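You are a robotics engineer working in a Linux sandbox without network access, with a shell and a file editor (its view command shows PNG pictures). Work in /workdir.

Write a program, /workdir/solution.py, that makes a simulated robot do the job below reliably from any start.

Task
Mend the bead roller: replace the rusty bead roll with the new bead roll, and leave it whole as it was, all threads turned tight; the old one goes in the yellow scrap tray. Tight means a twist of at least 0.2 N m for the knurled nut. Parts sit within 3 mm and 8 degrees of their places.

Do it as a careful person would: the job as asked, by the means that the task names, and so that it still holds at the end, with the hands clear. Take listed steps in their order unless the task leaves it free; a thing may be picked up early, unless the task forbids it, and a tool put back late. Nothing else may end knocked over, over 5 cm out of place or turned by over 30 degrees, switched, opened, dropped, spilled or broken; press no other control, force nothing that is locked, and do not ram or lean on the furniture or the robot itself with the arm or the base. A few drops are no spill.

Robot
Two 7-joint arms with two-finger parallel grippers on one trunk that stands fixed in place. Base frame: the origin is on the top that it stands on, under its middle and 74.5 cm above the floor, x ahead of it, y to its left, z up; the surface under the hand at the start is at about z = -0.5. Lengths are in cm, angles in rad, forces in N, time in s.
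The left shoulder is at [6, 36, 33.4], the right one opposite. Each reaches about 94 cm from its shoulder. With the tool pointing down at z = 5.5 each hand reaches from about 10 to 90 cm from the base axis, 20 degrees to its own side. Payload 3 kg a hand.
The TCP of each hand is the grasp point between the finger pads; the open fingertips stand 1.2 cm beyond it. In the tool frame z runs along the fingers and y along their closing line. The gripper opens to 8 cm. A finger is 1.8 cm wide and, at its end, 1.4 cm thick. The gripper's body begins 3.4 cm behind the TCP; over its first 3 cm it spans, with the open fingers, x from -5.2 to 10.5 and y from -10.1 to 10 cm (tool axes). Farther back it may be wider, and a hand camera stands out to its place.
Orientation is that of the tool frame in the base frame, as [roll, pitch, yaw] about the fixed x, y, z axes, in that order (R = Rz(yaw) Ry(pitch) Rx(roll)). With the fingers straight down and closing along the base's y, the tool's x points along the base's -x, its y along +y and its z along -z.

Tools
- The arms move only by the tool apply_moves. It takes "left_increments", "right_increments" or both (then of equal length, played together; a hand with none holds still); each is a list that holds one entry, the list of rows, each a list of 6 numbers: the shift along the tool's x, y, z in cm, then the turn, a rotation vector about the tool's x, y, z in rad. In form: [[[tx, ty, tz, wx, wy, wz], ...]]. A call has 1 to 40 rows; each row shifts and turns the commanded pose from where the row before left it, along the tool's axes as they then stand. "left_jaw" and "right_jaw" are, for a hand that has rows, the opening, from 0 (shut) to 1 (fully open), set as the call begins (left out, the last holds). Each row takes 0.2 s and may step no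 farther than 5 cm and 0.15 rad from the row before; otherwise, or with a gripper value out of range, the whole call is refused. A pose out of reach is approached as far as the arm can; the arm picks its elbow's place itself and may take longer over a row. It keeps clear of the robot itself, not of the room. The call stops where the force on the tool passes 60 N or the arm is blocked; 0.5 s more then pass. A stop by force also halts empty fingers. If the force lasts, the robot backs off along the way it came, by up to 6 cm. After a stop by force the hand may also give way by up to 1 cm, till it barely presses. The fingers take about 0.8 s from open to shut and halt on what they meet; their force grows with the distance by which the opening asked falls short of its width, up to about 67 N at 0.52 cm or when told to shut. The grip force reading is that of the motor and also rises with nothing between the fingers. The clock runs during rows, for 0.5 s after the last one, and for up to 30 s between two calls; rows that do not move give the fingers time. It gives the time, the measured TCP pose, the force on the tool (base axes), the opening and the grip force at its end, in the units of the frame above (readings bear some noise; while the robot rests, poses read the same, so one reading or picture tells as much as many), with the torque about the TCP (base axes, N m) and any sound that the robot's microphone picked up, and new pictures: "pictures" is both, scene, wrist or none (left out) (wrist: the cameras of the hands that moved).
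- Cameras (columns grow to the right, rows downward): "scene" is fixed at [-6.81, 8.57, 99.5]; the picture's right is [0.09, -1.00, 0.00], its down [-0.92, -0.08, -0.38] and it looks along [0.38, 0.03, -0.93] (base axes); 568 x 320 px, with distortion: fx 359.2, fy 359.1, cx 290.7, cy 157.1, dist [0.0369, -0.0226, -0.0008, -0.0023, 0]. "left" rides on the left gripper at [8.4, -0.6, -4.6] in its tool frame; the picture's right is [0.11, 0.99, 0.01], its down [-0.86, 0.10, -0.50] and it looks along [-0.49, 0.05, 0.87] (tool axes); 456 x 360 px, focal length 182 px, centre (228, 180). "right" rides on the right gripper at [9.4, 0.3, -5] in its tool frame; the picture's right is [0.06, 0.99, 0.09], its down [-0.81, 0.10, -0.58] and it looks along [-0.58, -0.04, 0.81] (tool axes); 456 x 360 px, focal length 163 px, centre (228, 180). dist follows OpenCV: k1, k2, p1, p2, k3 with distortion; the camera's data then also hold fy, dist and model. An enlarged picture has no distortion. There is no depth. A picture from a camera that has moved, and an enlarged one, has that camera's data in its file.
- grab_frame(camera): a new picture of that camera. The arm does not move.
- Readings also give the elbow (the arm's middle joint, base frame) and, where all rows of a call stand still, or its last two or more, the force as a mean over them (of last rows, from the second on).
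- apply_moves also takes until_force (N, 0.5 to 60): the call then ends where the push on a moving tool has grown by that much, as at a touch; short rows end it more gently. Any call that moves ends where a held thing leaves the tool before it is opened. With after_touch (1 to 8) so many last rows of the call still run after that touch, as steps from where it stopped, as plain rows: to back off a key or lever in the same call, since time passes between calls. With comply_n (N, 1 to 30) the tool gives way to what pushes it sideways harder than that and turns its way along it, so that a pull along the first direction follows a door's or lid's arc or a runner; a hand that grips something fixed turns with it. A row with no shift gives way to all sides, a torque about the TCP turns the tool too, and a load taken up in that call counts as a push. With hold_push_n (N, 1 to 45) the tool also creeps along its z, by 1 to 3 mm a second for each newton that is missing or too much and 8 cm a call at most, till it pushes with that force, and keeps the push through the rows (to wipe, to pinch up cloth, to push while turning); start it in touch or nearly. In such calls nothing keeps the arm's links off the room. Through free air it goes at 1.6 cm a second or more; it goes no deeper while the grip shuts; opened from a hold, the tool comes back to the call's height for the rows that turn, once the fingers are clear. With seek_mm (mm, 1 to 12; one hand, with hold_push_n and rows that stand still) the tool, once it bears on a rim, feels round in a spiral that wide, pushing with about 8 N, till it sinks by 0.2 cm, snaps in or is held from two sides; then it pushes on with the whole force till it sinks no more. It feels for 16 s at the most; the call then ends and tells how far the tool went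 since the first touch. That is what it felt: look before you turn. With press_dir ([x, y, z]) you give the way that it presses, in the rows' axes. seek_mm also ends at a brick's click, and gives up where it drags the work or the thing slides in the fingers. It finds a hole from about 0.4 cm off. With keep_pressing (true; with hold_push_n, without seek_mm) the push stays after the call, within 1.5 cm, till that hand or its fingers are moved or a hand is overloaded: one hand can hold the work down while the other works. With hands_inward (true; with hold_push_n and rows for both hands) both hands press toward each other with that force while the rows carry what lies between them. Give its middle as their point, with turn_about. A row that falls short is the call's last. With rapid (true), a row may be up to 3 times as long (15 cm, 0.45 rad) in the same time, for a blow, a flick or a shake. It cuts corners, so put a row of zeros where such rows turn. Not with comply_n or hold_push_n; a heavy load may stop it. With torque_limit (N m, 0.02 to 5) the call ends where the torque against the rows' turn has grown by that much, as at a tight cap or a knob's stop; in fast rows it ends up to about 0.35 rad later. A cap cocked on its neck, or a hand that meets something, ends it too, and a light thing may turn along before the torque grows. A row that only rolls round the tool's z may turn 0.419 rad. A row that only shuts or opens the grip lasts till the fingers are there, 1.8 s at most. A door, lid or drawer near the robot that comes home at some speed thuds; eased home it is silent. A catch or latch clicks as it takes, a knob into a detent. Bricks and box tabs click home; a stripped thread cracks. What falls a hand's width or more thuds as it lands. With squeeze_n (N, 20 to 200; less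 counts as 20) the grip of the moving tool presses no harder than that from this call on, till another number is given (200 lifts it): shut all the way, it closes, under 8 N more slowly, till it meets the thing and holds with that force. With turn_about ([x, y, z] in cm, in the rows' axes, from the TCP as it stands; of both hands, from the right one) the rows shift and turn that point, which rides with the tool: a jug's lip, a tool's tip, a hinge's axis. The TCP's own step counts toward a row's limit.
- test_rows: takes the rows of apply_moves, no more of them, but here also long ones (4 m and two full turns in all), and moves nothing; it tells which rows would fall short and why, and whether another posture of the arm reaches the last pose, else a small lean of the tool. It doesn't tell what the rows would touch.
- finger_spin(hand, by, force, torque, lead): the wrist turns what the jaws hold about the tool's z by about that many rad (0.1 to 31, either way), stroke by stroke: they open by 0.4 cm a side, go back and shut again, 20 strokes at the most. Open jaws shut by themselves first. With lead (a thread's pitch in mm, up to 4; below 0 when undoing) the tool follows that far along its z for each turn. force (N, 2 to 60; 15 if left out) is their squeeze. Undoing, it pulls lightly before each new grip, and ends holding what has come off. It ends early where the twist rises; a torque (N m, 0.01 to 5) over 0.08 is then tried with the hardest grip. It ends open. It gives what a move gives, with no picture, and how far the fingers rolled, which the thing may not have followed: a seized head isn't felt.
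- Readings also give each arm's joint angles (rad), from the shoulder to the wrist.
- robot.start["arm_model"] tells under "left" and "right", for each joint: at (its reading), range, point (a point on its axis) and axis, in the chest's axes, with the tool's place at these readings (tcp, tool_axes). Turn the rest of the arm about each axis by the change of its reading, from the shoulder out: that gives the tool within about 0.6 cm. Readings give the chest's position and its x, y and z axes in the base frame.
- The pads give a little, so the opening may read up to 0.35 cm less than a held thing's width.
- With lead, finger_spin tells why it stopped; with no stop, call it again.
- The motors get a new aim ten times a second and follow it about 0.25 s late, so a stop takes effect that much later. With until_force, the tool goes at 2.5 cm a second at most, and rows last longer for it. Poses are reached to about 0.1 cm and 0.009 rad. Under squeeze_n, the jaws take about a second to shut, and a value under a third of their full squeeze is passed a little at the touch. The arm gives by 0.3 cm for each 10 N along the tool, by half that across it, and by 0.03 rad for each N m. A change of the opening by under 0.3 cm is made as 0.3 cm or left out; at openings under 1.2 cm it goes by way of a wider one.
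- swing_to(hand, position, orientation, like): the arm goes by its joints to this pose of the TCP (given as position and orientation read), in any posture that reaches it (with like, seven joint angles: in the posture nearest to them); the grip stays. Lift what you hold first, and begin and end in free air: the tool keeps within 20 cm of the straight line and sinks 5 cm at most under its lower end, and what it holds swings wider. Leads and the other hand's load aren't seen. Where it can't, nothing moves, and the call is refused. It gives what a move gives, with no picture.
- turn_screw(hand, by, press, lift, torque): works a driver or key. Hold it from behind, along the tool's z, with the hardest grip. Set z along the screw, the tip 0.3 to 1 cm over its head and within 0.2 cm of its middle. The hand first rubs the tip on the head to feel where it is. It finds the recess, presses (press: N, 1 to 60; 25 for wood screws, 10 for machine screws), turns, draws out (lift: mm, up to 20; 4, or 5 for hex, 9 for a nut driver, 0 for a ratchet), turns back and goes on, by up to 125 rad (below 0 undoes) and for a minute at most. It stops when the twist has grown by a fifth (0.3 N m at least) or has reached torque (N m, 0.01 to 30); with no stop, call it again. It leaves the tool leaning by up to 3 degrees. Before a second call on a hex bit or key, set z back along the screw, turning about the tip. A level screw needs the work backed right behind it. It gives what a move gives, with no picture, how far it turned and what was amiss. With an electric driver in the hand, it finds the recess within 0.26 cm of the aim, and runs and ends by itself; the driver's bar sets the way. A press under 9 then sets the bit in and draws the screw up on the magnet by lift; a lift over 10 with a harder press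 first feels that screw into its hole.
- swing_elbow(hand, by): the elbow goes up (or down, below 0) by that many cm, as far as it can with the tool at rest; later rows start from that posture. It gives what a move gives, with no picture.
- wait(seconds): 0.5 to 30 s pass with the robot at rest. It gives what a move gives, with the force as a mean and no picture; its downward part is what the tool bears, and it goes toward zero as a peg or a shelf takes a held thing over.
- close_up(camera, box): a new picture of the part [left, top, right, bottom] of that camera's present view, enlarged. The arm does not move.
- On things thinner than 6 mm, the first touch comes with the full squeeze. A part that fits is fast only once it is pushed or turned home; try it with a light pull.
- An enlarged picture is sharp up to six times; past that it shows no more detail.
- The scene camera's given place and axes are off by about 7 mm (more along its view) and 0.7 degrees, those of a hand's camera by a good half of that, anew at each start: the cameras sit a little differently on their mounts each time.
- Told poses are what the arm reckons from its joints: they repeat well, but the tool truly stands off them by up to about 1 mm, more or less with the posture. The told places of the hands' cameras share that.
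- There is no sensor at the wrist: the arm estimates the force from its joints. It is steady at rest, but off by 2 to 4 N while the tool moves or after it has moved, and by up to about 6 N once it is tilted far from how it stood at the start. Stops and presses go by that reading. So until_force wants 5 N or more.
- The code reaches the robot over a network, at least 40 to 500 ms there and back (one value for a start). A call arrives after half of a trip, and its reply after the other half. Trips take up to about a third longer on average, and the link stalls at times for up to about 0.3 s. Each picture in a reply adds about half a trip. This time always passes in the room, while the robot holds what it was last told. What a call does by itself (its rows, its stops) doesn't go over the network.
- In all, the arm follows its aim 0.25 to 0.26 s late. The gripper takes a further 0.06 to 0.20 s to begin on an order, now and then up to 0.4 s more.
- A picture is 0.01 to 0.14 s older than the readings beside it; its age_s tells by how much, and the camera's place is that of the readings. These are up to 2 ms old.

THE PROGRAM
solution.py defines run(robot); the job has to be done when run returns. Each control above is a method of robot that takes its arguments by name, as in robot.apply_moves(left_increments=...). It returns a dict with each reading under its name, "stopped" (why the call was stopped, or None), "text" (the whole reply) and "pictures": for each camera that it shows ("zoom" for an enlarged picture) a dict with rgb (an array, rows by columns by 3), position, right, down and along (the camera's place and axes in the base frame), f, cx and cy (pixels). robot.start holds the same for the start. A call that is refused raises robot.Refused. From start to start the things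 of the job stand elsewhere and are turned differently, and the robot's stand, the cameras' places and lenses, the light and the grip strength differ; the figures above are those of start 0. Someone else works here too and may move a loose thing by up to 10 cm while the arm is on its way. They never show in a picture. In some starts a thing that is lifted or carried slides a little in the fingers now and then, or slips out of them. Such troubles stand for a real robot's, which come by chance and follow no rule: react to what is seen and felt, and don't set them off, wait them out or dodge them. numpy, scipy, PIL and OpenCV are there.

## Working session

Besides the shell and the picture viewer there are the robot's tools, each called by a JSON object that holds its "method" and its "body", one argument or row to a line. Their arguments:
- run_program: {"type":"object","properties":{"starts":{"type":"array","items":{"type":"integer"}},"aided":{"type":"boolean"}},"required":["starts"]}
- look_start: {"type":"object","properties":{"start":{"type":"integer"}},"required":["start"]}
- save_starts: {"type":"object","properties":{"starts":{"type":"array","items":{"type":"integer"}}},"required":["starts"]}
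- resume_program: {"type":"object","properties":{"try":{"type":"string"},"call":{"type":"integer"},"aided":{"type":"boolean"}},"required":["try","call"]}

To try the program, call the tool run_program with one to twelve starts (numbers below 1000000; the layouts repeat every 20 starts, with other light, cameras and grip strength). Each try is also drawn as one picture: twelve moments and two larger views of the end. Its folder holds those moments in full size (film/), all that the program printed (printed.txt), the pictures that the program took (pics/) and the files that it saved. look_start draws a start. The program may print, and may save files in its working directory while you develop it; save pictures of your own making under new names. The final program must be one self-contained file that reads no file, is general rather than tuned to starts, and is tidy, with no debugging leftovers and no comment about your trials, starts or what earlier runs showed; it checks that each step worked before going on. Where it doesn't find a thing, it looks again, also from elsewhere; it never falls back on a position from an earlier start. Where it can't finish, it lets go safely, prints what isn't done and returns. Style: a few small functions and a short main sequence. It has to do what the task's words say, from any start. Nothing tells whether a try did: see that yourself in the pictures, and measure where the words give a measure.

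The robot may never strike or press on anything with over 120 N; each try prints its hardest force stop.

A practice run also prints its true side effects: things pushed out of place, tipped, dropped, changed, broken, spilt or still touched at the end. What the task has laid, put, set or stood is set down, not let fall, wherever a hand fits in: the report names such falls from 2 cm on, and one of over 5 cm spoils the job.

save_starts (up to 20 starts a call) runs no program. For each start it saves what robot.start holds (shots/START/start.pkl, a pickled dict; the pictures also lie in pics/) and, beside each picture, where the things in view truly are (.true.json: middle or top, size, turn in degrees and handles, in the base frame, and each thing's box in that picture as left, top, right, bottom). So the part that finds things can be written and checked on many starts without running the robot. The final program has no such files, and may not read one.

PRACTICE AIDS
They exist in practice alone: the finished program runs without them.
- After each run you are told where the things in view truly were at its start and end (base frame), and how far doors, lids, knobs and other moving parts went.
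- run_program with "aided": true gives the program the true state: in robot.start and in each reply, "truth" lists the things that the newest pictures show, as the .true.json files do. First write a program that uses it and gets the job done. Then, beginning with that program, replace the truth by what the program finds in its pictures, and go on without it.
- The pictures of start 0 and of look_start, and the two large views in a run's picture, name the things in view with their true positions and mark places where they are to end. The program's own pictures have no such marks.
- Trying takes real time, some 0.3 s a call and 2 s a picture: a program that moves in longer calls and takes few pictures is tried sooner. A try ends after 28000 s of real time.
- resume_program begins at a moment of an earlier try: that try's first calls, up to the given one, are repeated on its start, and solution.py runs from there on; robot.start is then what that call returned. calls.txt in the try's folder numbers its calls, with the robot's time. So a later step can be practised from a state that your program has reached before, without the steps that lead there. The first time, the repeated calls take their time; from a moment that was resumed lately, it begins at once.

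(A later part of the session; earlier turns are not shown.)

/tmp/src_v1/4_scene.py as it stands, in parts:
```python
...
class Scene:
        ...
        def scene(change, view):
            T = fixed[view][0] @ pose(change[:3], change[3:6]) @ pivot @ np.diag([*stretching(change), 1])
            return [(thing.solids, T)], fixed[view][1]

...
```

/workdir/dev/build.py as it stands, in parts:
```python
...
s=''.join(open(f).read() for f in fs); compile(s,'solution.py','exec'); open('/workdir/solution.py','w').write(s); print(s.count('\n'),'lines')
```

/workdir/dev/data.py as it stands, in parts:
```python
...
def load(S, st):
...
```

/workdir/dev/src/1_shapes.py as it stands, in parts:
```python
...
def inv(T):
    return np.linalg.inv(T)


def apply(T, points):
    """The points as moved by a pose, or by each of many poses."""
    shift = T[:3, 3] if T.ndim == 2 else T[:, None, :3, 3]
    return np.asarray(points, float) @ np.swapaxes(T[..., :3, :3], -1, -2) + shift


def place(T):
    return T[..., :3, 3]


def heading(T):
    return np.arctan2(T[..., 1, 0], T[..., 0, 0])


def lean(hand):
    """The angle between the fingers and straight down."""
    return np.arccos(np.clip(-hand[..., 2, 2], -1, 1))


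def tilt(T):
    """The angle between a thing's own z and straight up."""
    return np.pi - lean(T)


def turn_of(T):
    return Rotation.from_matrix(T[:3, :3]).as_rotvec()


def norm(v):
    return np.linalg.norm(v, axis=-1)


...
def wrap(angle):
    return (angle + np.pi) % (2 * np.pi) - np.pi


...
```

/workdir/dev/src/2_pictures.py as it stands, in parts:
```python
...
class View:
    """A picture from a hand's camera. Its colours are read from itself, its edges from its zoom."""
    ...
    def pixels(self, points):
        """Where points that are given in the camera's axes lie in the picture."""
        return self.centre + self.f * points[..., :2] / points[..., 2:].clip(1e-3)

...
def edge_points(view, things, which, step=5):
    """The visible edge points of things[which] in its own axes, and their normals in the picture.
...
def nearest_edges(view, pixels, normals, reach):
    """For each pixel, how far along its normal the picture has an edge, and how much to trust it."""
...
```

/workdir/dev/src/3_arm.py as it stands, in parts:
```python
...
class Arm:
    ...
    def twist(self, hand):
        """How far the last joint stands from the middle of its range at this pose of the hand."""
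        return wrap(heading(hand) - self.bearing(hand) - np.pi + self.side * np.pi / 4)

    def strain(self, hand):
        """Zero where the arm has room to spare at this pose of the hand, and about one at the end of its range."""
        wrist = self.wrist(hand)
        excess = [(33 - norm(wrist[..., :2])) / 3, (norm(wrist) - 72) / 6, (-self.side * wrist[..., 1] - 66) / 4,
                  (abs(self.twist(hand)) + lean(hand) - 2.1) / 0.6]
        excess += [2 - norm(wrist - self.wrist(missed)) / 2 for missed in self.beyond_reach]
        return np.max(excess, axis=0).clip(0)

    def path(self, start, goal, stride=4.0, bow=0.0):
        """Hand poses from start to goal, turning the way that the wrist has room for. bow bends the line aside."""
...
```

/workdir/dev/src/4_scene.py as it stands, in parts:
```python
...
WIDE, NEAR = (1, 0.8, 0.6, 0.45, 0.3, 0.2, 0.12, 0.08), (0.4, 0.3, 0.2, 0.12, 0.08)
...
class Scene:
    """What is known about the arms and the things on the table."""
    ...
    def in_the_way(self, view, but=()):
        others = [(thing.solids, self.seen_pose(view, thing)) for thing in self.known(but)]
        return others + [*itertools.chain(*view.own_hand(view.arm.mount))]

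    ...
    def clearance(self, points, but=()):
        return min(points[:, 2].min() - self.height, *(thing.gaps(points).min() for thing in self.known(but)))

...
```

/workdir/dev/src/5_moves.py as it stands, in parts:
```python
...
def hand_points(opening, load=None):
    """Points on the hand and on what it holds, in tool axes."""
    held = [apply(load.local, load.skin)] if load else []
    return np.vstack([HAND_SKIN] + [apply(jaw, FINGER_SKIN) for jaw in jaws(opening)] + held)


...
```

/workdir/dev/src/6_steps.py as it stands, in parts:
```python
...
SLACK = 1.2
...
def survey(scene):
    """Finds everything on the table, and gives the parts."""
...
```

```bash
cd /workdir && cat dev/src/5_*.py dev/src/6_*.py
```

```text
# ---------------------------------------------------------------- getting about and looking

RISES = (0, 2.5, 5, 8, 12, 17, 23, 30)
SEARCH = ((30, 5), (38, -22), (38, 36), (18, 12), (58, -25), (58, 48))


def cheapest(prices, surcharge):
    """The least sum of price and surcharge, and its index. Only surcharges that may matter are worked out."""
    best = np.inf, 0
    for n in np.argsort(prices)[:400]:
        if prices[n] < best[0]:
            best = min(best, (prices[n] + surcharge(n), n))
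    return best


def hand_points(opening, load=None):
    """Points on the hand and on what it holds, in tool axes."""
    held = [apply(load.local, load.skin)] if load else []
    return np.vstack([HAND_SKIN] + [apply(jaw, FINGER_SKIN) for jaw in jaws(opening)] + held)


def crowding(scene, points, margin, but=None):
    """Zero where the points keep the margin from the table and from all things but one, and one where they touch."""
    return max(0, 1 - scene.clearance(points.reshape(-1, 3), [but]) / margin) ** 2


def travel(scene, arm, goal, **options):
    """Takes the hand to the goal by the lowest way that is clear, with the other arm out of the way."""
    def way(rise, descent, bow):
        up = raised(arm.pose, rise)
        return np.array([up, *arm.path(up, raised(goal, descent), bow=bow)])

    def risk(hands):
        return 30 * arm.strain(hands).max() ** 2 + 200 * crowding(scene, apply(hands, points), 3, arm.load)

    if scene.at_work is not arm:
        travel(scene, scene.at_work, scene.at_work.lookouts[0])
        scene.at_work = arm
    points = hand_points(max(arm.opening, options.get("opening", 0)), arm.load)[::2]
    shapes = box(RISES, RISES, (0, 6, -6, 12, -12))
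    up, *across = hands = way(*shapes[cheapest(abs(shapes).sum(axis=1), lambda n: risk(way(*shapes[n])))[1]])
    if not arm.follow(arm.path(arm.pose, up) + across + arm.path(hands[-1], goal), **options):
        raise Trouble(f"the {arm.name} arm was stopped on its way")
    if norm(arm.wrist(arm.pose) - arm.wrist(goal)) > 1.5:
        arm.beyond_reach.append(goal)
        raise Trouble(f"the {arm.name} arm does not reach that far")


def look_round(scene, over, points=None):
    """Views from all round, with the hand as near to that place as it can be, and zooms on the points."""
    arm, views, shifts = scene.arms[int(over[1] > 28)], [], np.arange(-12, 13, 4)
    spots = over + box(shifts, shifts, RISES)
    for twist, back in ((0, 8), (-2, 0), (0, 0), (2, 0)):
        hands = np.array([pointing(at, twist - arm.twist(pointing(at, 0))) for at in spots]) @ pose((-back, 0, 0))
        prices = norm(spots - over) + 20 * arm.strain(hands) ** 2
        _, best = cheapest(prices, lambda n: 200 * crowding(scene, apply(hands[n], hand_points(5)), 4))
        travel(scene, arm, hands[best], opening=5)
        views.append(arm.look())
        if points is not None:
            views[-1].zoom = arm.look(points)
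    return views


def inspect(scene, thing, guess):
    """Looks closely at where the thing is guessed to be, and tells whether it is there."""
    middle, reach = apply(guess, thing.middle), thing.span / 2 + 1.5
    top = apply(guess, thing.corners)[:, 2].max()
    views = look_round(scene, np.append(middle[:2], top + (8 if thing.small else 14)), middle + box(reach, reach, 2.5))
    guesses = [T for T in scene.guesses(views, thing) if norm(place(T) - place(guess)) < reach + 2]
    leeway = TUMBLED if isinstance(thing, Part) else SHIFTED if scene.sized else UNSIZED
    return scene.recognise(views, thing, guesses[:1 if thing.small else 4] or [guess], leeway)


def find(scene, thing):
    """Looks for the thing from above where the hand is, then from elsewhere."""
    before, here = None if thing.lost else thing.pose, place(scene.at_work.pose)
    scene.at_work.rise_to(24)
    thing.put(None)
    for x, y in (here[:2], *SEARCH):
        for guess in list(scene.guesses(look_round(scene, np.array([x, y, 28])), thing)):
            if inspect(scene, thing, guess):
                if before is not None and np.cos(heading(thing.pose) - heading(before)) < 0:
                    thing.put(thing.pose @ level((0, 0, 0), np.pi))
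                if isinstance(thing, Part) and -0.3 < scene.over_seat(thing) < thing.depth + 0.3:
                    thing.put(thing.pose, scene.frame)
                return
    raise Trouble(f"the {thing.name} is nowhere to be seen")


def confirm(scene, thing, view):
    """Measures the thing from where the hand is, and tells whether it is about where it was."""
    arm = view.arm
    leeway = {arm: HELD, scene.frame: SEATED}.get(thing.carrier, LOOSE) if isinstance(thing, Part) else STANDING
    if thing.small:
        view.zoom = arm.look(apply(thing.pose, thing.corners))
    return scene.measure([view], thing, leeway) or scene.measure([view], thing, np.multiply(leeway, 3), WIDE)


def check(scene, *things):
    """Measures the things. One that has gone is found anew, and the step has to begin again."""
    view = scene.at_work.look()
    for thing in things:
        if not confirm(scene, thing, view):
            if thing is not view.arm.load:
                find(scene, thing)
            raise Trouble(f"the {thing.name} was not where it had been")


def overlook(scene):
    """Takes both hands over the table, calibrates their cameras and finds the large things. Gives the views."""
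    right, left = scene.arms
    views = []
    for arm in scene.arms:
        arm.rise_to(35)
    for arm, lookout, opening in ((right, 2, 8), (left, 1, 8), (left, 0, 3), (right, 1, 3)):
        scene.at_work = arm
        arm.move(arm.lookouts[lookout], opening=opening)
        views.append(arm.look())
        arm.finger_views.append(arm.look(apply(arm.pose, box(1, opening / 2 + 1.6, (-2, TIP)))))
    for arm in scene.arms:
        calibrate_on_fingers(arm)
    for view in views:
        scene.note_mat(view)
    for thing in scene.things[:4]:
        scene.recognise(views, thing, list(scene.guesses(views, thing)), UNSIZED)
    return views


def size_up(scene):
    """Looks at the roller from all round. Finds the height of the table, and gives the size of the roller."""
    frame = scene.frame
    views = look_round(scene, apply(frame.pose, (0, 0, 18)), apply(frame.pose, frame.corners))
    frame.reshape([piece * frame.span / 20 for piece in FRAME + [BAR[0] + (0, 0, 9.4)]])
    if not scene.measure(views, frame, UNSIZED[:7] + (0,), WIDE):
        frame.put(None)
        raise Trouble("the bead roller was not where it had been")
    calibrate_on_frame(frame, scene.at_work, [view.zoom for view in views])
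    frame.reshape([piece * frame.span / 20 for piece in FRAME])
    scene.height, scene.sized = frame.pose[2, 3], True
    for thing in set(scene.stands) & set(scene.known()):
        thing.put(raised(thing.pose, scene.height - thing.pose[2, 3]))
    return frame.span / 20


# ---------------------------------------------------------------- taking and putting

SLACK = 1.2
YAWS = np.arange(24) * np.pi / 12
PITCHES = np.linspace(-0.45, 0.8, 11)
TOO_HARD = 30


def best_hand(scene, arm, hands, part, prices=0, swings=(pose(),)):
    """The cost and the index of the easiest of these poses for a hand round the part, with room for the swings."""
    points, swung = hand_points(part.width + SLACK, arm.load), hands[:, None] @ swings
    prices = prices + 10 * arm.strain(swung).max(axis=1) ** 2 + 0.1 * abs(arm.twist(hands))
    return cheapest(prices, lambda n: TOO_HARD * crowding(scene, apply(swung[n], points), 0.15, part)
                    + 15 * crowding(scene, apply(swung[n], HAND_SKIN), 1, part))


def choose_grip(scene, part, goal, twist=None):
    """The cost, the arm and the grip that best suit the part both where it is and at the goal."""
    options = []
    for arm, grip in itertools.product(scene.arms, part.grips):
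        here, there = (T @ part.turns @ grip for T in (part.pose, goal))
        off_twist = 0 if twist is None else 8 * abs(arm.twist(here) - twist)
        cost, n = best_hand(scene, arm, here, part, 10 * lean(here) ** 2 + off_twist)
        later, _ = best_hand(scene, arm, raised(there, 0.3), part, 10 * lean(there) ** 2)
        options.append((cost + later + abs(grip[0, 3]) + 2 * (arm.side > 0), cost, arm, part.turns[n] @ grip))
    return min(options, key=lambda option: option[0])[1:]


def reach_for(scene, part, cost, arm, grip):
    """Brings the open hand round the part, looking at it on the way."""
    if cost > 2 * TOO_HARD:
        part.put(None)
        raise Trouble(f"no hand can get at the {part.name}")
    near = [thing for thing in scene.stands if not thing.lost and thing.gaps([place(part.pose)]) < 2]
    travel(scene, arm, drawn_back(part.pose @ grip, 7), opening=part.width + SLACK)
    arm.unwind()
    for way in ((6, 5, 4, 3), (2.4, 1.8, 1.3, 0.9, 0.55, 0.3, 0.12, 0)):
        check(scene, *near, part)
        hands = [drawn_back(part.pose @ grip, by) for by in way]
        arm.follow(arm.path(arm.pose, hands[0]) + hands[1:], until_force=9)
        if norm(place(arm.pose) - place(hands[-1])) > 0.5:
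            arm.move(drawn_back(arm.pose, 5))
            arm.beyond_reach.append(hands[-1])
            raise Trouble(f"the hand met something on its way to the {part.name}")


def let_go(arm, part):
    arm.follow([arm.pose, drawn_back(arm.pose, 2), drawn_back(arm.pose, 4)], opening=max(part.width, 0) + SLACK)


def shut_on(arm, part, rows=(), squeeze=None, **options):
    """Shuts the jaws on the part and runs the rows. Tells whether they ran to their end."""
    done = arm.play([STILL, *rows], opening=0, squeeze_n=squeeze or part.squeeze, **options)
    if arm.opening < 0.4:
        let_go(arm, part)
        raise Trouble(f"the fingers missed the {part.name}")
    return done


def lift(arm, part, grip):
    """Draws up the part that the jaws have shut on, and so lined up between them."""
    miss = place(inv(arm.pose) @ part.pose @ grip)
    arm.load, part.carrier, part.local = part, arm, pose(miss * (1, 0, 1)) @ inv(grip)
    if not arm.move(raised(arm.pose, part.depth + 0.5), stride=0.5, until_force=15):
        let_go(arm, arm.unload())
        part.put(None)
        raise Trouble(f"the {part.name} does not come free")


def pick_up(scene, part, cost, arm, grip):
    reach_for(scene, part, cost, arm, grip)
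    shut_on(arm, part)
    lift(arm, part, grip)
    return arm


def take(scene, part, goal):
    """Gives the arm that holds the part, picking it up first if need be."""
    return part.carrier if isinstance(part.carrier, Arm) else pick_up(scene, part, *choose_grip(scene, part, goal))


def lower(arm, hand, beyond=0.6):
    """Lowers the hand to that pose, or so far beyond, till it feels a touch. Gives the height over it where it stops."""
    height = arm.pose[2, 3] - hand[2, 3] - 0.2
    heights = [*np.arange(height, 0.5, -0.3), *np.arange(min(height, 0.4), -0.7, -0.12)]
    arm.follow([raised(hand, h) for h in heights if h > -beyond] + [raised(hand, -beyond)], until_force=6)
    return arm.pose[2, 3] - hand[2, 3]


def set_down(scene, arm, spots, prices, stands=(), lies=None, swings=(pose(),)):
    """Sets the held part down on the best of the spots, and looks how it has come to lie."""
    part = arm.load
    lies = lies or [lie for lie in part.lies[0] @ part.turns if lie[0, 0] > 0.99 and lean(lie @ inv(part.local)) < 0.7]
    goals = np.vstack([spread(spots, YAWS, lie) for lie in lies or [part.resting(part.pose)]])
    hands = raised(goals, 0.8) @ inv(part.local)
    prices = np.resize(np.repeat(prices, len(YAWS)), len(hands)) + 10 * lean(hands) ** 2
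    goal = goals[best_hand(scene, arm, hands, part, prices + abs(arm.twist(hands) - arm.twist(arm.pose)), swings)[1]]
    travel(scene, arm, raised(goal, 4.5) @ inv(part.local))
    if stands:
        check(scene, *stands)
    confirm(scene, part, arm.look())
    hand = goal @ inv(part.local)
    arm.move(raised(hand, 2), until_force=9)
    lowest = apply(hand, hand_points(arm.opening))[:, 2].min() - apply(goal, part.points)[:, 2].min()
    lower(arm, hand, min(0.6, lowest - 0.1))
    let_go(arm, arm.unload())
    if confirm(scene, part, arm.look()) < 1.1:
        find(scene, part)


def put_on_mat(scene, arm, **how):
    """Lays the held part on the bare mat, close by, with room round it and away from the table's edge."""
    part = arm.load
    free = (TABLE % 3 == 0).all(axis=1) & (scene.room > part.span / 2 + 2)
    spots = TABLE[free] + (0, 0, scene.height)
    prices = 0.25 * norm(spots - place(arm.pose)) + 0.7 * (scene.table.distance(spots) + 9).clip(0)
    for thing in scene.known([part]):
        wish = part.span / 2 + (7 if np.ptp(thing.corners[:, 2]) > 5 else 5)
        prices += (wish - thing.gaps(spots)).clip(0) ** 2 / 3
    set_down(scene, arm, spots, prices, **how)


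# ---------------------------------------------------------------- parts that have fallen

def leaning_grips(part):
    """Hand poses at each of the PITCHES that close across a level axis of the part, however it lies."""
    axes = np.vstack([(part.pose @ turn)[:3, :3].T for turn in part.turns]) if part.small else [
        unit(np.cross(part.pose[:3, 0], (0, 0, 1)))]
    yaws = {round(np.arctan2(y, x) + side * np.pi / 2, 2) for x, y, z in axes if abs(z) < 0.6 for side in (-1, 1)}
    hands = []
    for along in (0,) if part.small else (0, -2, 2, -5, 5):
        section = apply(part.pose, part.points if part.small else part.points * (0, 1, 1) + (along, 0, 0))
        middle = apply(part.pose, part.middle + (along, 0, 0))
        for yaw, pitch, gap in itertools.product(yaws, PITCHES, (0.25, 0.75)[:1 + (np.ptp(section[:, 2]) > 1.7)]):
            height = section[:, 2].min() + gap + (TIP - PAD) * np.cos(pitch) + 0.85 * abs(np.sin(pitch))
            hands.append(drawn_back(pointing((*middle[:2], height), yaw, pitch), PAD))
    return np.array(hands)


def turn_over(scene, part):
    """Takes a fallen part as best it can, and sets it on the mat as nearly upright as the hand's leaning allows."""
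    hands, ends = leaning_grips(part), np.array([pointing((0, 0, 0), 0, pitch) for pitch in PITCHES])
    held = inv(hands) @ part.pose
    tilts = tilt(ends @ held[:, None]) if part.small else abs((ends @ held[:, None])[..., 2, 0])
    askew = np.arccos(abs(held[:, 1, :3]).max(axis=1).clip(0, 1)) * part.small
    prices = 8 * tilts.min(axis=1) + 8 * askew + 2 * lean(hands) + norm(apply(held, [part.middle])[:, 0])
    options = [(*best_hand(scene, arm, hands, part, prices - prices.min() + arm.side), arm) for arm in scene.arms]
    cost, n, arm = min(options, key=lambda option: option[0])
    pick_up(scene, part, cost, arm, inv(held[n]))
    end = ends[np.argmin(tilts[n] + 0.05 * abs(PITCHES))]
    swings = inv(end) @ ends[::5] if tilts[n].min() > 0.4 else [pose()]
    put_on_mat(scene, arm, lies=[part.resting(end @ part.local)], swings=swings)


def set_right(scene, part):
    """Sees to it that a loose part is found, and that it lies upright where a hand can take it."""
    for _ in range(8):
        if part.lost:
            find(scene, part)
        upright = tilt(part.pose @ part.turns).min() < 0.2
        if part.carrier or upright and choose_grip(scene, part, part.pose)[0] < TOO_HARD:
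            return
        turn_over(scene, part)
    raise Trouble(f"the {part.name} does not stay upright")


# ---------------------------------------------------------------- the steps of the job

STROKE = 3.77


def lay_aside(scene, part):
    if part.carrier or scene.frame.gaps(apply(part.pose, part.skin)).min() < 1:
        put_on_mat(scene, take(scene, part, scene.seat(part)))


def scrap(scene, roll):
    tray = scene.tray
    arm = take(scene, roll, raised(tray.pose, 4))
    spots = scene.floor(apply(tray.pose, box((-2, 0, 2), (-1.5, 0, 1.5), [0])))
    set_down(scene, arm, spots, norm(spots - place(tray.pose)), [tray])
    if tray.bounds.distance(apply(inv(tray.pose) @ raised(roll.pose, -1), box(5, [0], [0]))).max() > 0:
        raise Trouble("the rusty roll does not lie in the tray")


def guide_in(scene, arm, part, stop=0.0, twist=None):
    """Lowers the held part to that height over its seat, by sight and then by touch. Tells whether it stops there."""
    hands = raised(scene.seat(part), stop) @ part.turns @ inv(part.local)
    off_twist = 0 if twist is None else 8 * abs(arm.twist(hands) - twist)
    turn = part.turns[best_hand(scene, arm, hands, part, 10 * lean(hands) ** 2 + off_twist)[1]]
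    travel(scene, arm, raised(scene.seat(part) @ turn, part.depth + 3.5) @ inv(part.local))
    for height in (1.3, 0.5):
        check(scene, scene.frame, part)
        arm.move(raised(scene.seat(part) @ turn, part.depth + height) @ inv(part.local), stride=0.5, until_force=9)
    check(scene, scene.frame)
    return abs(lower(arm, raised(scene.seat(part) @ turn, stop) @ inv(part.local))) < 0.4


def check_seated(scene, part):
    check(scene, scene.frame, part)
    if abs(scene.over_seat(part)) > 0.3:
        raise Trouble(f"the {part.name} is not in its seat")


def fit(scene, part):
    if part.carrier is scene.frame and abs(scene.over_seat(part)) < 0.2:
        return
    arm = take(scene, part, scene.seat(part))
    if not guide_in(scene, arm, part):
        arm.move(raised(arm.pose, part.depth + 1), stride=0.5)
        raise Trouble(f"the {part.name} has not gone home")
    let_go(arm, arm.unload(scene.frame))
    check_seated(scene, part)


def turning(angle, step=0.419, lead=PITCH):
    """Rows that roll the hand by that angle, tightening if it is positive, and follow the thread."""
    n = int(np.ceil(abs(angle) / step))
    return [[0, 0, lead * angle / n / (2 * np.pi), 0, 0, angle / n]] * n


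def pressing(rows, depth):
    """The rows with the hand bearing down, which keeps the roller from turning along with the nut."""
    return [[0, 0, depth, 0, 0, 0], *rows, [0, 0, -depth, 0, 0, 0]]


def stroke(arm, nut, rows, **options):
    """Grips the nut and turns it. Tells whether it turned all the way."""
    before = arm.twist(arm.pose)
    done = shut_on(arm, nut, rows, **options)
    height = nut.local[2, 3] + (arm.twist(arm.pose) - before) * PITCH / (2 * np.pi)
    nut.local = raised(nut.local, max(height, nut.seat[2, 3] - 0.05) - nut.local[2, 3])
    return done


def swing_back(arm, nut, twist):
    """Opens the jaws, and takes the hand back to that twist and to the height at which it grips the nut."""
    sunk = float((nut.pose @ nut.grips[0] - arm.pose)[2, 3])
    rows = [STILL, [0, 0, -sunk * (abs(sunk) > 0.12), 0, 0, 0]] + turning(float(arm.twist(arm.pose) - twist), lead=0)
    arm.play(rows, opening=nut.width + SLACK)


def holds_fast(arm):
    """Tries what the jaws hold with a light pull."""
    before = arm.pose[2, 3]
    arm.play([[0, 0, -0.3, 0, 0, 0]])
    if arm.pose[2, 3] - before > 0.15:
        return False
    arm.play([[0, 0, 0.3, 0, 0, 0]])
    return True


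def unscrew(scene, nut):
    if nut.carrier is not scene.frame:
        return
    cost, arm, grip = choose_grip(scene, nut, nut.pose, -STROKE / 2)
    reach_for(scene, nut, cost, arm, grip)
    stroke(arm, nut, pressing(turning(-STROKE / 6, 0.07), 0.6), squeeze=200)
    for n in range(18):
        swing_back(arm, nut, -STROKE / 2)
        if n == 0:
            check(scene, scene.frame)
        stroke(arm, nut, turning(-STROKE))
        if n >= 5 and not holds_fast(arm):
            nut.put(arm.pose @ inv(grip))
            return lift(arm, nut, grip)
    let_go(arm, nut)
    raise Trouble("the knurled nut does not come off")


def start_thread(scene, nut):
    arm = take(scene, nut, scene.seat(nut))
    on_stud = guide_in(scene, arm, nut, nut.depth, STROKE / 2)
    if on_stud:
        arm.play(turning(STROKE), turn_about=place(nut.local).tolist())
    if not on_stud or not holds_fast(arm):
        arm.move(raised(arm.pose, 2))
        raise Trouble("the knurled nut has not caught its thread")
    let_go(arm, arm.unload(scene.frame))
    nut.local = raised(nut.seat, nut.depth - 0.15)


def screw_on(scene, nut):
    """Runs the nut down with a light grip, and then twists it slowly with a hard one till it resists."""
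    if nut.carrier is not scene.frame:
        start_thread(scene, nut)
    cost, arm, grip = choose_grip(scene, nut, nut.pose, STROKE / 2)
    reach_for(scene, nut, cost, arm, grip)
    for _ in range(18):
        ran_freely = stroke(arm, nut, pressing(turning(STROKE), 0.3), squeeze=20, torque_limit=0.3)
        if scene.over_seat(nut) < (0 if ran_freely else 0.25):
            if not stroke(arm, nut, pressing(turning(0.3, 0.015), 0.6), squeeze=200, torque_limit=0.5):
                let_go(arm, nut)
                return check_seated(scene, nut)
        swing_back(arm, nut, STROKE / 2)
    let_go(arm, nut)
    raise Trouble("the knurled nut does not get tight")


def attempt(step, scene, *parts):
    """Does a step. If it goes wrong, the hand is emptied and the step begins anew from what is then seen."""
    for failures in range(8):
        try:
            if failures and scene.at_work.load:
                put_on_mat(scene, scene.at_work)
            for thing in (scene.frame, scene.tray):
                if thing.lost and step not in (overlook, withdraw):
                    find(scene, thing)
            for part in parts:
                set_right(scene, part)
            return step(scene, *parts)
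        except Trouble as trouble:
            if failures == 7:
                raise
            print(f"Trying again: {trouble}.")


def survey(scene):
    """Finds everything on the table, and gives the parts."""
    views = attempt(overlook, scene)
    nuts, bar, keepers, old, new = make_parts(attempt(size_up, scene))
    for part in (*nuts, bar, *keepers, old):
        part.put(scene.seat(part), scene.frame)
    scene.things += [*nuts, bar, *keepers, old, new]
    if not scene.recognise(views, new, list(scene.guesses(views, new)), LOOSE):
        find(scene, new)
    return nuts, bar, keepers, old, new


def withdraw(scene):
    """Sets down what a hand may still hold, and takes it clear of the work."""
    arm = scene.at_work
    if arm.load:
        put_on_mat(scene, arm)
    travel(scene, scene.at_work, scene.at_work.lookouts[0])


def mend(scene, steps):
    """Lists the steps, and strikes each off when it is done."""
    nuts, bar, keepers, old, new = survey(scene)
    steps += [(step, nut) for nut in nuts for step in (unscrew, lay_aside)]
    steps += [(lay_aside, part) for part in (bar, *keepers)] + [(scrap, old)]
    steps += [(fit, part) for part in (new, *keepers, bar)] + [(screw_on, nut) for nut in nuts]
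    while steps:
        attempt(steps[0][0], scene, steps[0][1])
        del steps[0]


def run(robot):
    scene, steps = Scene(robot), []
    try:
        mend(scene, steps)
        print("The bead roller is mended.")
    except (Trouble, robot.Refused) as trouble:
        left = ", ".join(f"{step.__name__.replace('_', ' ')} ({part.name})" for step, part in steps)
        print(f"Giving up: {trouble}. Not done: {left or 'the whole job'}.")
    try:
        attempt(withdraw, scene)
    except (Trouble, robot.Refused) as trouble:
        print(f"The hands are not clear: {trouble}.")
```

```bash
cd /workdir && cat dev/debug.py dev/build.py dev/replay.py dev/lg.py dev/errs.py dev/edit.py dev/util.py
```

```text
# ================================================================ debugging wrapper (development only)
import time as _time, pickle as _pickle, traceback as _tb
np.set_printoptions(precision=2, suppress=True, linewidth=200)
_D = dict(clock=0, calls=0, truth=[], n=0, depth=0, pics=0)
_LOG = open('log.txt', 'w')
def _log(*a):
    print('%6.1f %3d' % (_D['clock'], _D['calls']), ' ' * _D['depth'], *a, file=_LOG, flush=True)
_NAMES = {'bead roller': 'bead roller frame', 'keeper': 'bearing keeper', 'rusty roll': 'rusty bead roll', 'new roll': 'new bead roll', 'leaflet': 'bead roller leaflet'}
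def _err(thing):
    c = apply(thing.pose, thing.corners.mean(axis=0))
    ts = [t for t in _D['truth'] if t['name'] == _NAMES.get(thing.name, thing.name) and 'centre' in t]
    if not ts: return ''
    t = min(ts, key=lambda t: norm(c - t['centre']))
    return 'ERR %s yaw %.0f tilt %s/%.0f' % (c - t['centre'], np.degrees(wrap(2 * (heading(thing.pose) - np.radians(t['yaw']))) / 2), t['tilt'], np.degrees(np.arccos(min(1, abs(thing.pose[2, 2])))))
class _Robot:
    def __init__(s, r): s.r = r; s.start = r.start; s.Refused = r.Refused
    def __getattr__(s, k):
        f = getattr(s.r, k)
        def g(**kw):
            r = f(**kw); _D['calls'] += 1; _D['clock'] = r.get('clock', _D['clock'])
            if r.get('pictures'): _D['pics'] += 1; _D['truth'] = r.get('truth') or []
            else:
                h = kw.get('hand') or ('left' if 'left_increments' in kw else 'right')
                if h + '_position' in r:
                    rows = kw.get(h + '_increments', [[]])[0]
                    _log('.', k[:6], h[0], len(rows), {a: (round(b, 2) if isinstance(b, float) else b) for a, b in kw.items() if 'incr' not in a and a not in ('hand', 'turn_about')} or '', np.array(r[h + '_position']), 'F', np.array(r[h + '_ft_force']), 'Mz', r[h + '_moment'][2], 'w', r[h + '_gripper_width'], 'q', np.array(r[h + '_joint angles']), (r['stopped'] or '')[:150], r.get('fingers rolled', ''), *[l for l in r['text'].split('\n') if 'sound' in l or 'heard' in l or 'short' in l])
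            return r
        return g
def _trace(name):
    f = globals()[name]
    def g(*a, **k):
        _log('>', name, *[x.name for x in a if isinstance(x, (Thing, Arm))]); _D['depth'] += 1
        try:
            r = f(*a, **k)
            if isinstance(r, (bool, float, np.floating)): _log('=', name, round(r, 3))
            return r
        except Trouble as t:
            if not hasattr(t, 'told'): t.told = 1; _log('!! TROUBLE', t)
            raise
        finally: _D['depth'] -= 1
    g.__name__ = name; globals()[name] = g
for _n in 'overlook size_up withdraw unscrew lay_aside scrap fit start_thread tighten find reach_for lift lower holds_fast guide_in set_down stand_up'.split():
    if _n in globals(): _trace(_n)
_borne = borne_out
def borne_out(*a):
    _D['scores'] = a; return _borne(*a)
_support = support
def support(view, things, which):
    _D['last'] = view, things; return _support(view, things, which)
def _overlay(view, things, name):
    im = (255 * (view.rgb / 255.) ** 0.7).astype(np.uint8)
    pts, nr = edge_points(view, things, 0, 3)
    if len(pts):
        px = view.pixels(apply(things[0][1], pts)); g, w = nearest_edges(view, px, nr, 3)
        for p, ok in zip(px.round().astype(int), (abs(g) < 1.2) & (w > 0.2)): im[p[1], p[0]] = (0, 255, 0) if ok else (255, 0, 0)
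    cv2.imwrite(name, im[..., ::-1], [cv2.IMWRITE_JPEG_QUALITY, 92])
_measure = Scene.measure
def _m(self, views, thing, leeway, reaches=NEAR):
    before = thing.local.copy(); t = _time.process_time()
    ok = _measure(self, views, thing, leeway, reaches); _D['n'] += 1
    d = inv(before) @ thing.local
    _log('m%03d' % _D['n'], thing.name, 'OK' if ok else 'NO', getattr(thing.carrier, 'name', '-')[:5], 'sc', np.array(_D['scores'][:2], float), 'd', place(thing.local) - place(before), np.round(turn_of(d), 3).tolist(), _err(thing), '%.1fs' % (_time.process_time() - t))
    _overlay(*_D['last'], 'm%03d.jpg' % _D['n'])
    return ok
Scene.measure = _m
_choose = choose_grip
def choose_grip(scene, part, *a):
    t = _time.process_time(); arm, grip = _choose(scene, part, *a); h = part.pose @ grip
    _log('grip', arm.name, place(h), 'in part', place(grip), 'lean %.2f twist %.2f strain %.2f clear %.2f' % (lean(h), arm.twist(h), arm.strain(h), scene.clearance(apply(h, hand_points(part.width + SLACK)), [part])), '%.1fs' % (_time.process_time() - t))
    return arm, grip
_attempt = attempt
def attempt(step, scene, *parts):
    _D['scene'] = scene
    robots = [a.robot for a in scene.arms]
    for a in scene.arms: a.robot = None
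    try:
        state = dict(things=[(t.name, [s.points for s in t.solids], getattr(t.carrier, 'name', None), t.local) for t in scene.things], arms=[(a.mount, a.told_mounts, a.lens.f, a.lens.centre, a.lens.size) for a in scene.arms], at_work=scene.at_work.name, rest={k: v for k, v in scene.__dict__.items() if isinstance(v, (float, np.ndarray))}, table=getattr(getattr(scene, 'table', None), 'points', None))
        _pickle.dump(state, open('state%03d.pkl' % _D['calls'], 'wb'))
    finally:
        for a, r in zip(scene.arms, robots): a.robot = r
    return _attempt(step, scene, *parts)
_run = run
def run(robot):
    t = _time.time()
    try: _run(_Robot(robot))
    except Exception: _log(_tb.format_exc()); print(_tb.format_exc()[-700:])
    print('clock %.0f calls %d pics %d real %.0f cpu %.0f' % (_D['clock'], _D['calls'], _D['pics'], _time.time() - t, _time.process_time()))
import sys,glob
fs=sorted(glob.glob('/workdir/dev/src/*.py'))+['/workdir/dev/%s.py'%a for a in sys.argv[1:]]
s=''.join(open(f).read() for f in fs); compile(s,'solution.py','exec'); open('/workdir/solution.py','w').write(s); print(s.count('\n'),'lines')
"""offline: rebuild scene + views from a run folder"""
import sys; sys.path.insert(0,'/workdir/dev')
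import data, pickle, glob, time, json, numpy as np
from util import *
S=data.module(); globals().update({k:v for k,v in S.__dict__.items() if k[0]!='_'})
np.set_printoptions(precision=3,suppress=True,linewidth=200)
def state(run,n=None):
    fs=sorted(glob.glob(f'/workdir/runs/{run}/state*.pkl'))
    return pickle.load(open(fs[-1] if n is None else f'/workdir/runs/{run}/state{n:03d}.pkl','rb'))
def arms_of(st):
    out=[]
    for name,(mount,told,*_) in zip(('right','left'),st['arms']):
        a=Arm.__new__(Arm); a.name=name; a.mount=mount; a.told_mounts=list(told); a.load=None; a.side=1 if name=='left' else -1
        a.shoulder=np.array([6,36*a.side,33.4]); a.opening=4; out.append(a)
    return out
def view_of(run,pic,arm,opening=4):
    p=loadpic(f'/workdir/runs/{run}/pics/{pic}.png'); arm.opening=opening
    told=pose(p['position'],np.column_stack([p[k] for k in ('right','down','along')]))
    arm.pose=told@inv(np.mean(arm.told_mounts,axis=0)); return View(p,arm)
"""lg.py RUN from to : compact log lines;  lg.py RUN t [before after]: around troubles"""
import sys,re
L=open('/workdir/runs/%s/log.txt'%sys.argv[1]).read().split('\n')
def short(l,q='q' in sys.argv):
    if not q: l=re.sub(r' q \[.*?\]','',l)
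    l=re.sub(r'stopped in row (\d+) \(\w+ hand\): ',r'STOP\1 ',l).replace('the force on the tool changed by as much as was asked','touch')
    l=re.sub(r'; the commanded pose.*','',l).replace('apply_ ','').replace("'",'').replace('until_force','uf').replace('squeeze_n','sq').replace('right_','').replace('left_','').replace('torque_limit','tl')
    return re.sub(r' +',' ',l).replace('[ ','[').replace(' ]',']')[:210]
if sys.argv[2]=='t':
    b,a=int(sys.argv[3]),int(sys.argv[4]); keep=set(); n=0
    for i,l in enumerate(L):
        if 'TROUBLE' in l and n<int((sys.argv+[99])[5]): keep|=set(range(max(0,i-b),min(len(L),i+a+1))); n+=1
    for i in sorted(keep): print(('' if i-1 in keep else '--\n')+short(L[i]))
else:
    for l in L:
        w=l.split()
        if len(w)>1 and w[1].isdigit() and int(sys.argv[2])<=int(w[1])<=int(sys.argv[3]): print(short(l))
import re,sys,collections,numpy as np
np.set_printoptions(precision=2,suppress=True,linewidth=200)
for run in sys.argv[1:]:
    d=collections.defaultdict(list); arm='r'
    for l in open(run+'/log.txt'):
        m=re.search(r'\. \w+ ([lr]) ',l)
        if m: arm=m.group(1)
        m=re.search(r'm\d+ (.*?) OK (\S+) +sc \[(.*?)\].*ERR \[(.*?)\]',l)
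        if m and float(l.split()[0])>40:
            e=np.array(m.group(4).split(),float)
            if abs(e).max()<0.6: d[arm,m.group(1)[:9],m.group(2)[:1]].append(e)
    print(run, '; '.join('%s %s/%s %.2f'%(*k,np.median(v,axis=0)[2]) for k,v in sorted(d.items())))
def sub(p,a,b,c):
    p='/workdir/dev/src/'+p; s=open(p).read(); i=s.index(a); j=s.index(b,i) if b else len(s); open(p,'w').write(s[:i]+c+s[j:])
def rep(p,a,c):
    p='/workdir/dev/src/'+p; s=open(p).read(); assert s.count(a)==1,(a,s.count(a)); open(p,'w').write(s.replace(a,c))
import json, glob, numpy as np, cv2
from PIL import Image
def loadpic(f):
    p = json.load(open(f[:-4] + '.json')); p['rgb'] = np.array(Image.open(f).convert('RGB')); return p
def overlay(V, view, fitted, hiding=(), scale=2, step=3):
    im = cv2.resize(view.rgb, None, fx=scale, fy=scale, interpolation=cv2.INTER_CUBIC)
    im = (255 * (im / 255.) ** 0.7).astype(np.uint8)
    for n, (_, T) in enumerate(fitted):
        pts, nr = V.edge_points(view, list(fitted) + list(hiding), n, step)
        if not len(pts): continue
        px = view.pixels(V.apply(T, pts)); g, w = V.nearest_edges(view, px, nr, 2)
        for p, ok in zip(px, (abs(g) < 0.9) & (w > 0.2)):
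            q = np.round((p + .5) * scale - 1).astype(int)
            im[q[1]:q[1] + 2, q[0]:q[0] + 2] = (0, 255, 0) if ok else (255, 0, 0)
    return im
def sheet(ims, cols, out='/tmp/a.png'):
    h = max(i.shape[0] for i in ims); w = max(i.shape[1] for i in ims)
    M = np.zeros((h * ((len(ims) + cols - 1) // cols), w * cols, 3), np.uint8)
    for k, i in enumerate(ims): M[k // cols * h:k // cols * h + i.shape[0], k % cols * w:k % cols * w + i.shape[1]] = i
    Image.fromarray(M).save(out)
```

```bash
cd /workdir && ls runs/018_start0 | head -20; ls runs/018_start0/pics | head -20; ls runs/018_start0/pics | wc -l; head -20 runs/018_start0/calls.txt; du -sh runs; df -h . | tail -1; nproc; free -g | head -2; cat dev/data.py
```

```text
calls.txt
film
film.png
log.txt
m001.jpg
m002.jpg
m003.jpg
m004.jpg
m005.jpg
m006.jpg
m007.jpg
m008.jpg
m009.jpg
m010.jpg
m011.jpg
m012.jpg
m013.jpg
m014.jpg
m015.jpg
m016.jpg
000_left.json
000_left.png
000_right.json
000_right.png
000_scene.json
000_scene.png
004_right.json
004_right.png
005_zoom.json
005_zoom.png
008_left.json
008_left.png
009_zoom.json
009_zoom.png
011_left.json
011_left.png
013_zoom.json
013_zoom.png
015_right.json
015_right.png
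244
1 0.9 s apply_moves
2 2.0 s apply_moves
3 4.6 s apply_moves
4 4.8 s grab_frame
5 5.2 s close_up
6 6.7 s apply_moves
7 7.0 s grab_frame
8 7.4 s close_up
9 10.0 s apply_moves
10 10.3 s grab_frame
11 10.7 s close_up
12 14.2 s apply_moves
13 14.4 s grab_frame
14 14.8 s close_up
15 24.7 s apply_moves
16 25.0 s close_up
17 29.1 s apply_moves
18 29.4 s close_up
19 33.4 s apply_moves
20 33.6 s close_up
888M	runs
/dev/vda        252G  2.3G   79G   3% /
2
               total        used        free      shared  buff/cache   available
Mem:               3           0           3           0           0           3
import pickle, numpy as np, cv2, glob, types
STARTS=(1,2,3,6,7,9,10,11,15,16,17,18)
def module():
    S=types.ModuleType('S')
    for f in sorted(glob.glob('/workdir/dev/src/*.py')): exec(compile(open(f).read(),f,'exec'),S.__dict__)
    return S
def load(S, st):
    tr, out = pickle.load(open(f'/workdir/runs/012_start{st}/data.pkl','rb')); res=[]; arms={}
    for tag, hand, d in out:
        v = S.View.__new__(S.View); v.__dict__.update(d)
        v.tone = np.sqrt(cv2.GaussianBlur(v.rgb.astype(np.float32), (0, 0), 0.7) + 4)
        if hand not in arms:
            a=arms[hand]=S.Arm.__new__(S.Arm); a.name=hand; a.told_mount=v.told_mount; a.lens_error=np.eye(4); a.load=None
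        v.tag, v.arm = tag, arms[hand]
        res.append(v)
    return tr, res, arms
```

```bash
cd /workdir && cat > dev/debug.py <<'EOF'


# ================================================================ debugging wrapper (development only)
import time as _time, pickle as _pickle, traceback as _tb, os as _os
np.set_printoptions(precision=2, suppress=True, linewidth=200)
_D = dict(clock=0, calls=0, truth=[], n=0, depth=0, pics=0, quiet=0, shares=[])
_LOG = open('log.txt', 'w'); _REC = open('replies.pkl', 'wb')
def _log(*a):
    print('%6.1f %3d' % (_D['clock'], _D['calls']), ' ' * _D['depth'], *a, file=_LOG, flush=True)
_NAMES = {'bead roller': 'bead roller frame', 'keeper': 'bearing keeper', 'rusty roll': 'rusty bead roll', 'new roll': 'new bead roll', 'leaflet': 'bead roller leaflet'}
def _err(thing):
    if thing.lost: return 'lost'
    c = apply(thing.pose, thing.middle)
    ts = [t for t in _D['truth'] if t['name'] == _NAMES.get(thing.name, thing.name) and 'centre' in t]
    if not ts: return 'at %s' % c
    t = min(ts, key=lambda t: norm(c - t['centre']))
    return 'ERR %s yaw %.0f tilt %s/%.0f' % (c - t['centre'], np.degrees(wrap(2 * (heading(thing.pose) - np.radians(t['yaw']))) / 2), t['tilt'], np.degrees(tilt(thing.pose)))
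def _record(k, kw, r):
    r = dict(r); r['pictures'] = {c: {a: b for a, b in p.items() if a != 'rgb'} for c, p in (r.get('pictures') or {}).items()}
    _pickle.dump((k, kw, r), _REC); _REC.flush()
class _Robot:
    def __init__(s, r): s.r = r; s.start = r.start; s.Refused = r.Refused; _record('start', {}, r.start)
    def __getattr__(s, k):
        f = getattr(s.r, k)
        def g(**kw):
            try: r = f(**kw)
            except s.Refused as e:
                _log('!! REFUSED', k, e); _record(k, kw, dict(refused=str(e))); raise
            _record(k, kw, r); _D['calls'] += 1; _D['clock'] = r.get('clock', _D['clock'])
            if r.get('pictures'):
                _D['pics'] += 1; names = {t['name'] for t in r.get('truth') or []}
                _D['truth'] = (r.get('truth') or []) + [t for t in _D['truth'] if t['name'] not in names]
            else:
                h = kw.get('hand') or ('left' if 'left_increments' in kw else 'right')
                if h + '_position' in r:
                    rows = kw.get(h + '_increments', [[]])[0]
                    _log('.', k[:6], h[0], len(rows), {a: (round(b, 2) if isinstance(b, float) else b) for a, b in kw.items() if 'incr' not in a and a not in ('hand', 'turn_about', 'position', 'orientation', 'like')} or '', np.array(r[h + '_position']), 'F', np.array(r[h + '_ft_force']), 'Mz', r[h + '_moment'][2], 'w', r[h + '_gripper_width'], 'q', np.array(r[h + '_joint angles']), (r['stopped'] or '')[:150], *[l for l in r['text'].split('\n') if 'sound' in l or 'heard' in l or 'short' in l])
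            return r
        return g
def _trace(name):
    f = globals()[name]
    def g(*a, **k):
        _log('>', name, *[x.name for x in a if isinstance(x, (Thing, Arm))]); _D['depth'] += 1
        try:
            r = f(*a, **k)
            if isinstance(r, (bool, float, np.floating, np.bool_)): _log('=', name, round(float(r), 3))
            return r
        except Trouble as t:
            if not hasattr(t, 'told'): t.told = 1; _log('!! TROUBLE', t)
            raise
        finally: _D['depth'] -= 1
    g.__name__ = name; globals()[name] = g
for _n in 'overlook size_up withdraw unscrew lay_aside scrap fit start_thread screw_on find inspect turn_over put_on_mat reach_for lift lower holds_fast guide_in'.split():
    if _n in globals(): _trace(_n)
_share = share
def share(*a):
    r = _share(*a); _D['shares'] = _D['shares'][-1:] + [r]; return r
_edge_votes = edge_votes
def edge_votes(view, things, which):
    _D['last'] = _D.get('last', [])[-3:] + [(view, things)]; return _edge_votes(view, things, which)
def _overlay(pairs, name):
    ims = []
    for view, things in pairs:
        im = (255 * (view.rgb / 255.) ** 0.7).astype(np.uint8)
        pts, nr = edge_points(view, things, 0, 3) if things else ([], [])
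        if len(pts):
            px = view.pixels(apply(things[0][1], pts)); g, w = nearest_edges(view, px, nr, 3)
            for p, ok in zip(px.round().astype(int), (abs(g) < 1.2) & (w > 0.2)): im[p[1], p[0]] = (0, 255, 0) if ok else (255, 0, 0)
        ims.append(cv2.resize(im, (456, 360), interpolation=cv2.INTER_AREA) if len(pairs) > 1 else im)
    cv2.imwrite(name, np.hstack(ims)[..., ::-1], [cv2.IMWRITE_JPEG_QUALITY, 92])
_measure = Scene.measure
def _m(self, views, thing, leeway, reaches=NEAR):
    before = thing.local.copy(); t = _time.process_time()
    ok = _measure(self, views, thing, leeway, reaches)
    if _D['quiet']:
        _D['tries'].append((round(float(ok), 2), np.array(_D['shares']), _err(thing))); return ok
    d = inv(before) @ thing.local; _D['n'] += 1
    _log('m%03d' % _D['n'], thing.name, 'OK' if ok else 'NO', getattr(thing.carrier, 'name', '-')[:5], 'sc', np.array(_D['shares']), 'd', place(thing.local) - place(before), np.round(turn_of(d), 3).tolist(), _err(thing), '%.1fs' % (_time.process_time() - t))
    _overlay(_D['last'][-len(views):], 'm%03d.jpg' % _D['n'])
    return ok
Scene.measure = _m
_recognise = Scene.recognise
def _r(self, views, thing, guesses, *a):
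    t = _time.process_time(); _D['quiet'] += 1; _D['tries'] = []
    try: ok = _recognise(self, views, thing, guesses, *a)
    finally: _D['quiet'] -= 1
    _D['n'] += 1; tries = sorted(_D['tries'], key=lambda x: -x[1] @ (1, .45))
    _log('R%03d' % _D['n'], thing.name, 'OK' if ok else 'NO', len(guesses), len(tries), _err(thing), '%.1fs' % (_time.process_time() - t), *['%s' % x[1] for x in tries[:3]])
    _overlay([(v.zoom, [] if thing.lost else [(thing.solids, v.zoom.from_base @ thing.pose)] + self.in_the_way(v.zoom, [thing])) for v in views], 'm%03d.jpg' % _D['n'])
    return ok
Scene.recognise = _r
_choose = choose_grip
def choose_grip(scene, part, *a):
    t = _time.process_time(); cost, arm, grip = _choose(scene, part, *a); h = part.pose @ grip
    _log('grip %.1f' % cost, arm.name, place(h), 'in part', place(grip), 'lean %.2f twist %.2f strain %.2f clear %.2f' % (lean(h), arm.twist(h), arm.strain(h), scene.clearance(apply(h, hand_points(part.width + SLACK)), [part])), '%.1fs' % (_time.process_time() - t))
    return cost, arm, grip
_scene_init = Scene.__init__
def _i(self, robot):
    _D['scene'] = self; _scene_init(self, robot)
Scene.__init__ = _i
_run = run
def run(robot):
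    t = _time.time()
    try: _run(_Robot(robot))
    except Exception: _log(_tb.format_exc()); print(_tb.format_exc()[-700:])
    print('clock %.0f calls %d pics %d real %.0f cpu %.0f' % (_D['clock'], _D['calls'], _D['pics'], _time.time() - t, _time.process_time()))
EOF
cat > dev/offline.py <<'EOF'
"""offline.py RUN [upto]: run the present source on the recorded replies of a run (log in /workdir/runs/off/). As a module: play(run, upto) -> S"""
import sys, os, glob, pickle, types, numpy as np
sys.path.insert(0,'/workdir/dev')
from PIL import Image
class End(BaseException): pass
def records(run):
    out=[]; f=open(f'/workdir/runs/{run}/replies.pkl','rb')
    try:
        while 1: out.append(pickle.load(f))
    except EOFError: return out
class Tape:
    class Refused(Exception): pass
    def __init__(s, run, upto=10**9):
        s.recs=records(run); s.dir=f'/workdir/runs/{run}/pics/'; s.upto=upto; s.n=0; s.calls=0
        s.pics=[p for p in sorted(glob.glob(s.dir+'*.png'), key=lambda p:int(os.path.basename(p).split('_')[0])) if not os.path.basename(p).startswith('000_')]
        s.start=s.recs[0][2]
        for c,p in s.start['pictures'].items(): p['rgb']=np.array(Image.open(s.dir+f'000_{c}.png').convert('RGB'))
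    def __getattr__(s,k):
        def g(**kw):
            s.n+=1
            if s.calls>=s.upto or s.n>=len(s.recs): raise End('end')
            k0,kw0,r=s.recs[s.n]
            if k0!=k: raise End('differs at call %d: %s, was %s'%(s.calls+1,k,k0))
            if 'refused' in r: raise s.Refused(r['refused'])
            s.calls+=1; r=dict(r); r['pictures']={c:dict(p,rgb=np.array(Image.open(s.pics.pop(0)).convert('RGB'))) for c,p in r['pictures'].items()}
            return r
        return g
def module(extra=('debug',), out='off'):
    d='/workdir/runs/'+out; os.makedirs(d,exist_ok=True); os.chdir(d)
    for f in glob.glob('m*.jpg'): os.remove(f)
    S=types.ModuleType('S')
    for f in sorted(glob.glob('/workdir/dev/src/*.py'))+['/workdir/dev/%s.py'%e for e in extra]: exec(compile(open(f).read(),f,'exec'),S.__dict__)
    S.VIEWS=[]; init=S.View.__init__
    def i(self,*a): init(self,*a); self.call=S._D['calls']; S.VIEWS.append(self); del S.VIEWS[:-40]
    S.View.__init__=i
    return S
def play(run, upto=10**9, extra=('debug',), out='off'):
    S=module(extra,out)
    try: S.run(Tape(run,upto))
    except End as e: print(run, e)
    S.scene=S._D['scene']; return S
if __name__=='__main__': play(sys.argv[1], int((sys.argv+[10**9])[2]), ('debug',*sys.argv[3:]))
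EOF
cat > dev/only_survey.py <<'EOF'
def mend(scene, steps):
    survey(scene)
def withdraw(scene): pass
EOF
python3 dev/build.py debug only_survey
```

```text
1439 lines
```

{"method": "run_program", "body": {
  "starts": [4],
  "aided": true
}}

```text
start 4: the program ran to its end; ended at 35 s after 24 calls; force stops 0; side effects: none; picture: runs/020_start4/film.png
truly, at the start (base frame, cm): bead roller frame middle [27.5, 10.3, 5.3], turned -90.0 degrees; new bead roll middle [28.1, 37.6, 2.9], turned -138.0 degrees; bridge bar middle [27.5, 10.3, 9.5], turned -90.0 degrees; bearing keeper middle [27.5, 15.2, 7.9], turned -90.0 degrees; bearing keeper middle [27.6, 5.5, 7.9], turned -90.0 degrees; knurled nut middle [27.5, 18.1, 10.8], turned -39.0 degrees; knurled nut middle [27.6, 2.6, 10.7], turned 41.0 degrees; rusty bead roll middle [27.5, 10.3, 6.1], turned -90.0 degrees; yellow scrap tray top [27.6, -16.2, 0.3], turned -70.0 degrees; bead roller leaflet middle [52.9, 17.2, 13.2], turned -91.0 degrees
truly, at the end (base frame, cm): bead roller frame middle [27.5, 10.3, 5.3], turned -90.0 degrees; new bead roll middle [28.1, 37.6, 2.9], turned -138.0 degrees; bridge bar middle [27.5, 10.3, 9.5], turned -90.0 degrees; bearing keeper middle [27.5, 15.2, 7.9], turned -90.0 degrees; bearing keeper middle [27.6, 5.5, 7.9], turned -90.0 degrees; knurled nut middle [27.5, 18.1, 10.8], turned -39.0 degrees; knurled nut middle [27.6, 2.6, 10.7], turned 41.0 degrees; rusty bead roll middle [27.5, 10.3, 6.1], turned -90.0 degrees; yellow scrap tray top [27.6, -16.2, 0.3], turned -70.0 degrees; bead roller leaflet middle [52.9, 17.2, 13.2], turned -91.0 degrees; scrap tray middle [27.6, -16.2, 1.4], turned -70.0 degrees; roll rest middle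 [30.5, 38.2, 1.7], turned -109.0 degrees; shop rag middle [51.0, 91.4, 17.0], its own corners [[46.0, 98.0, 16.2], [53.0, 99.2, 16.3], [63.2, 90.1, 18.8], [47.0, 79.3, 16.4]], 53% lying open
The bead roller is mended.
clock 35 calls 24 pics 16 real 38 cpu 13
```

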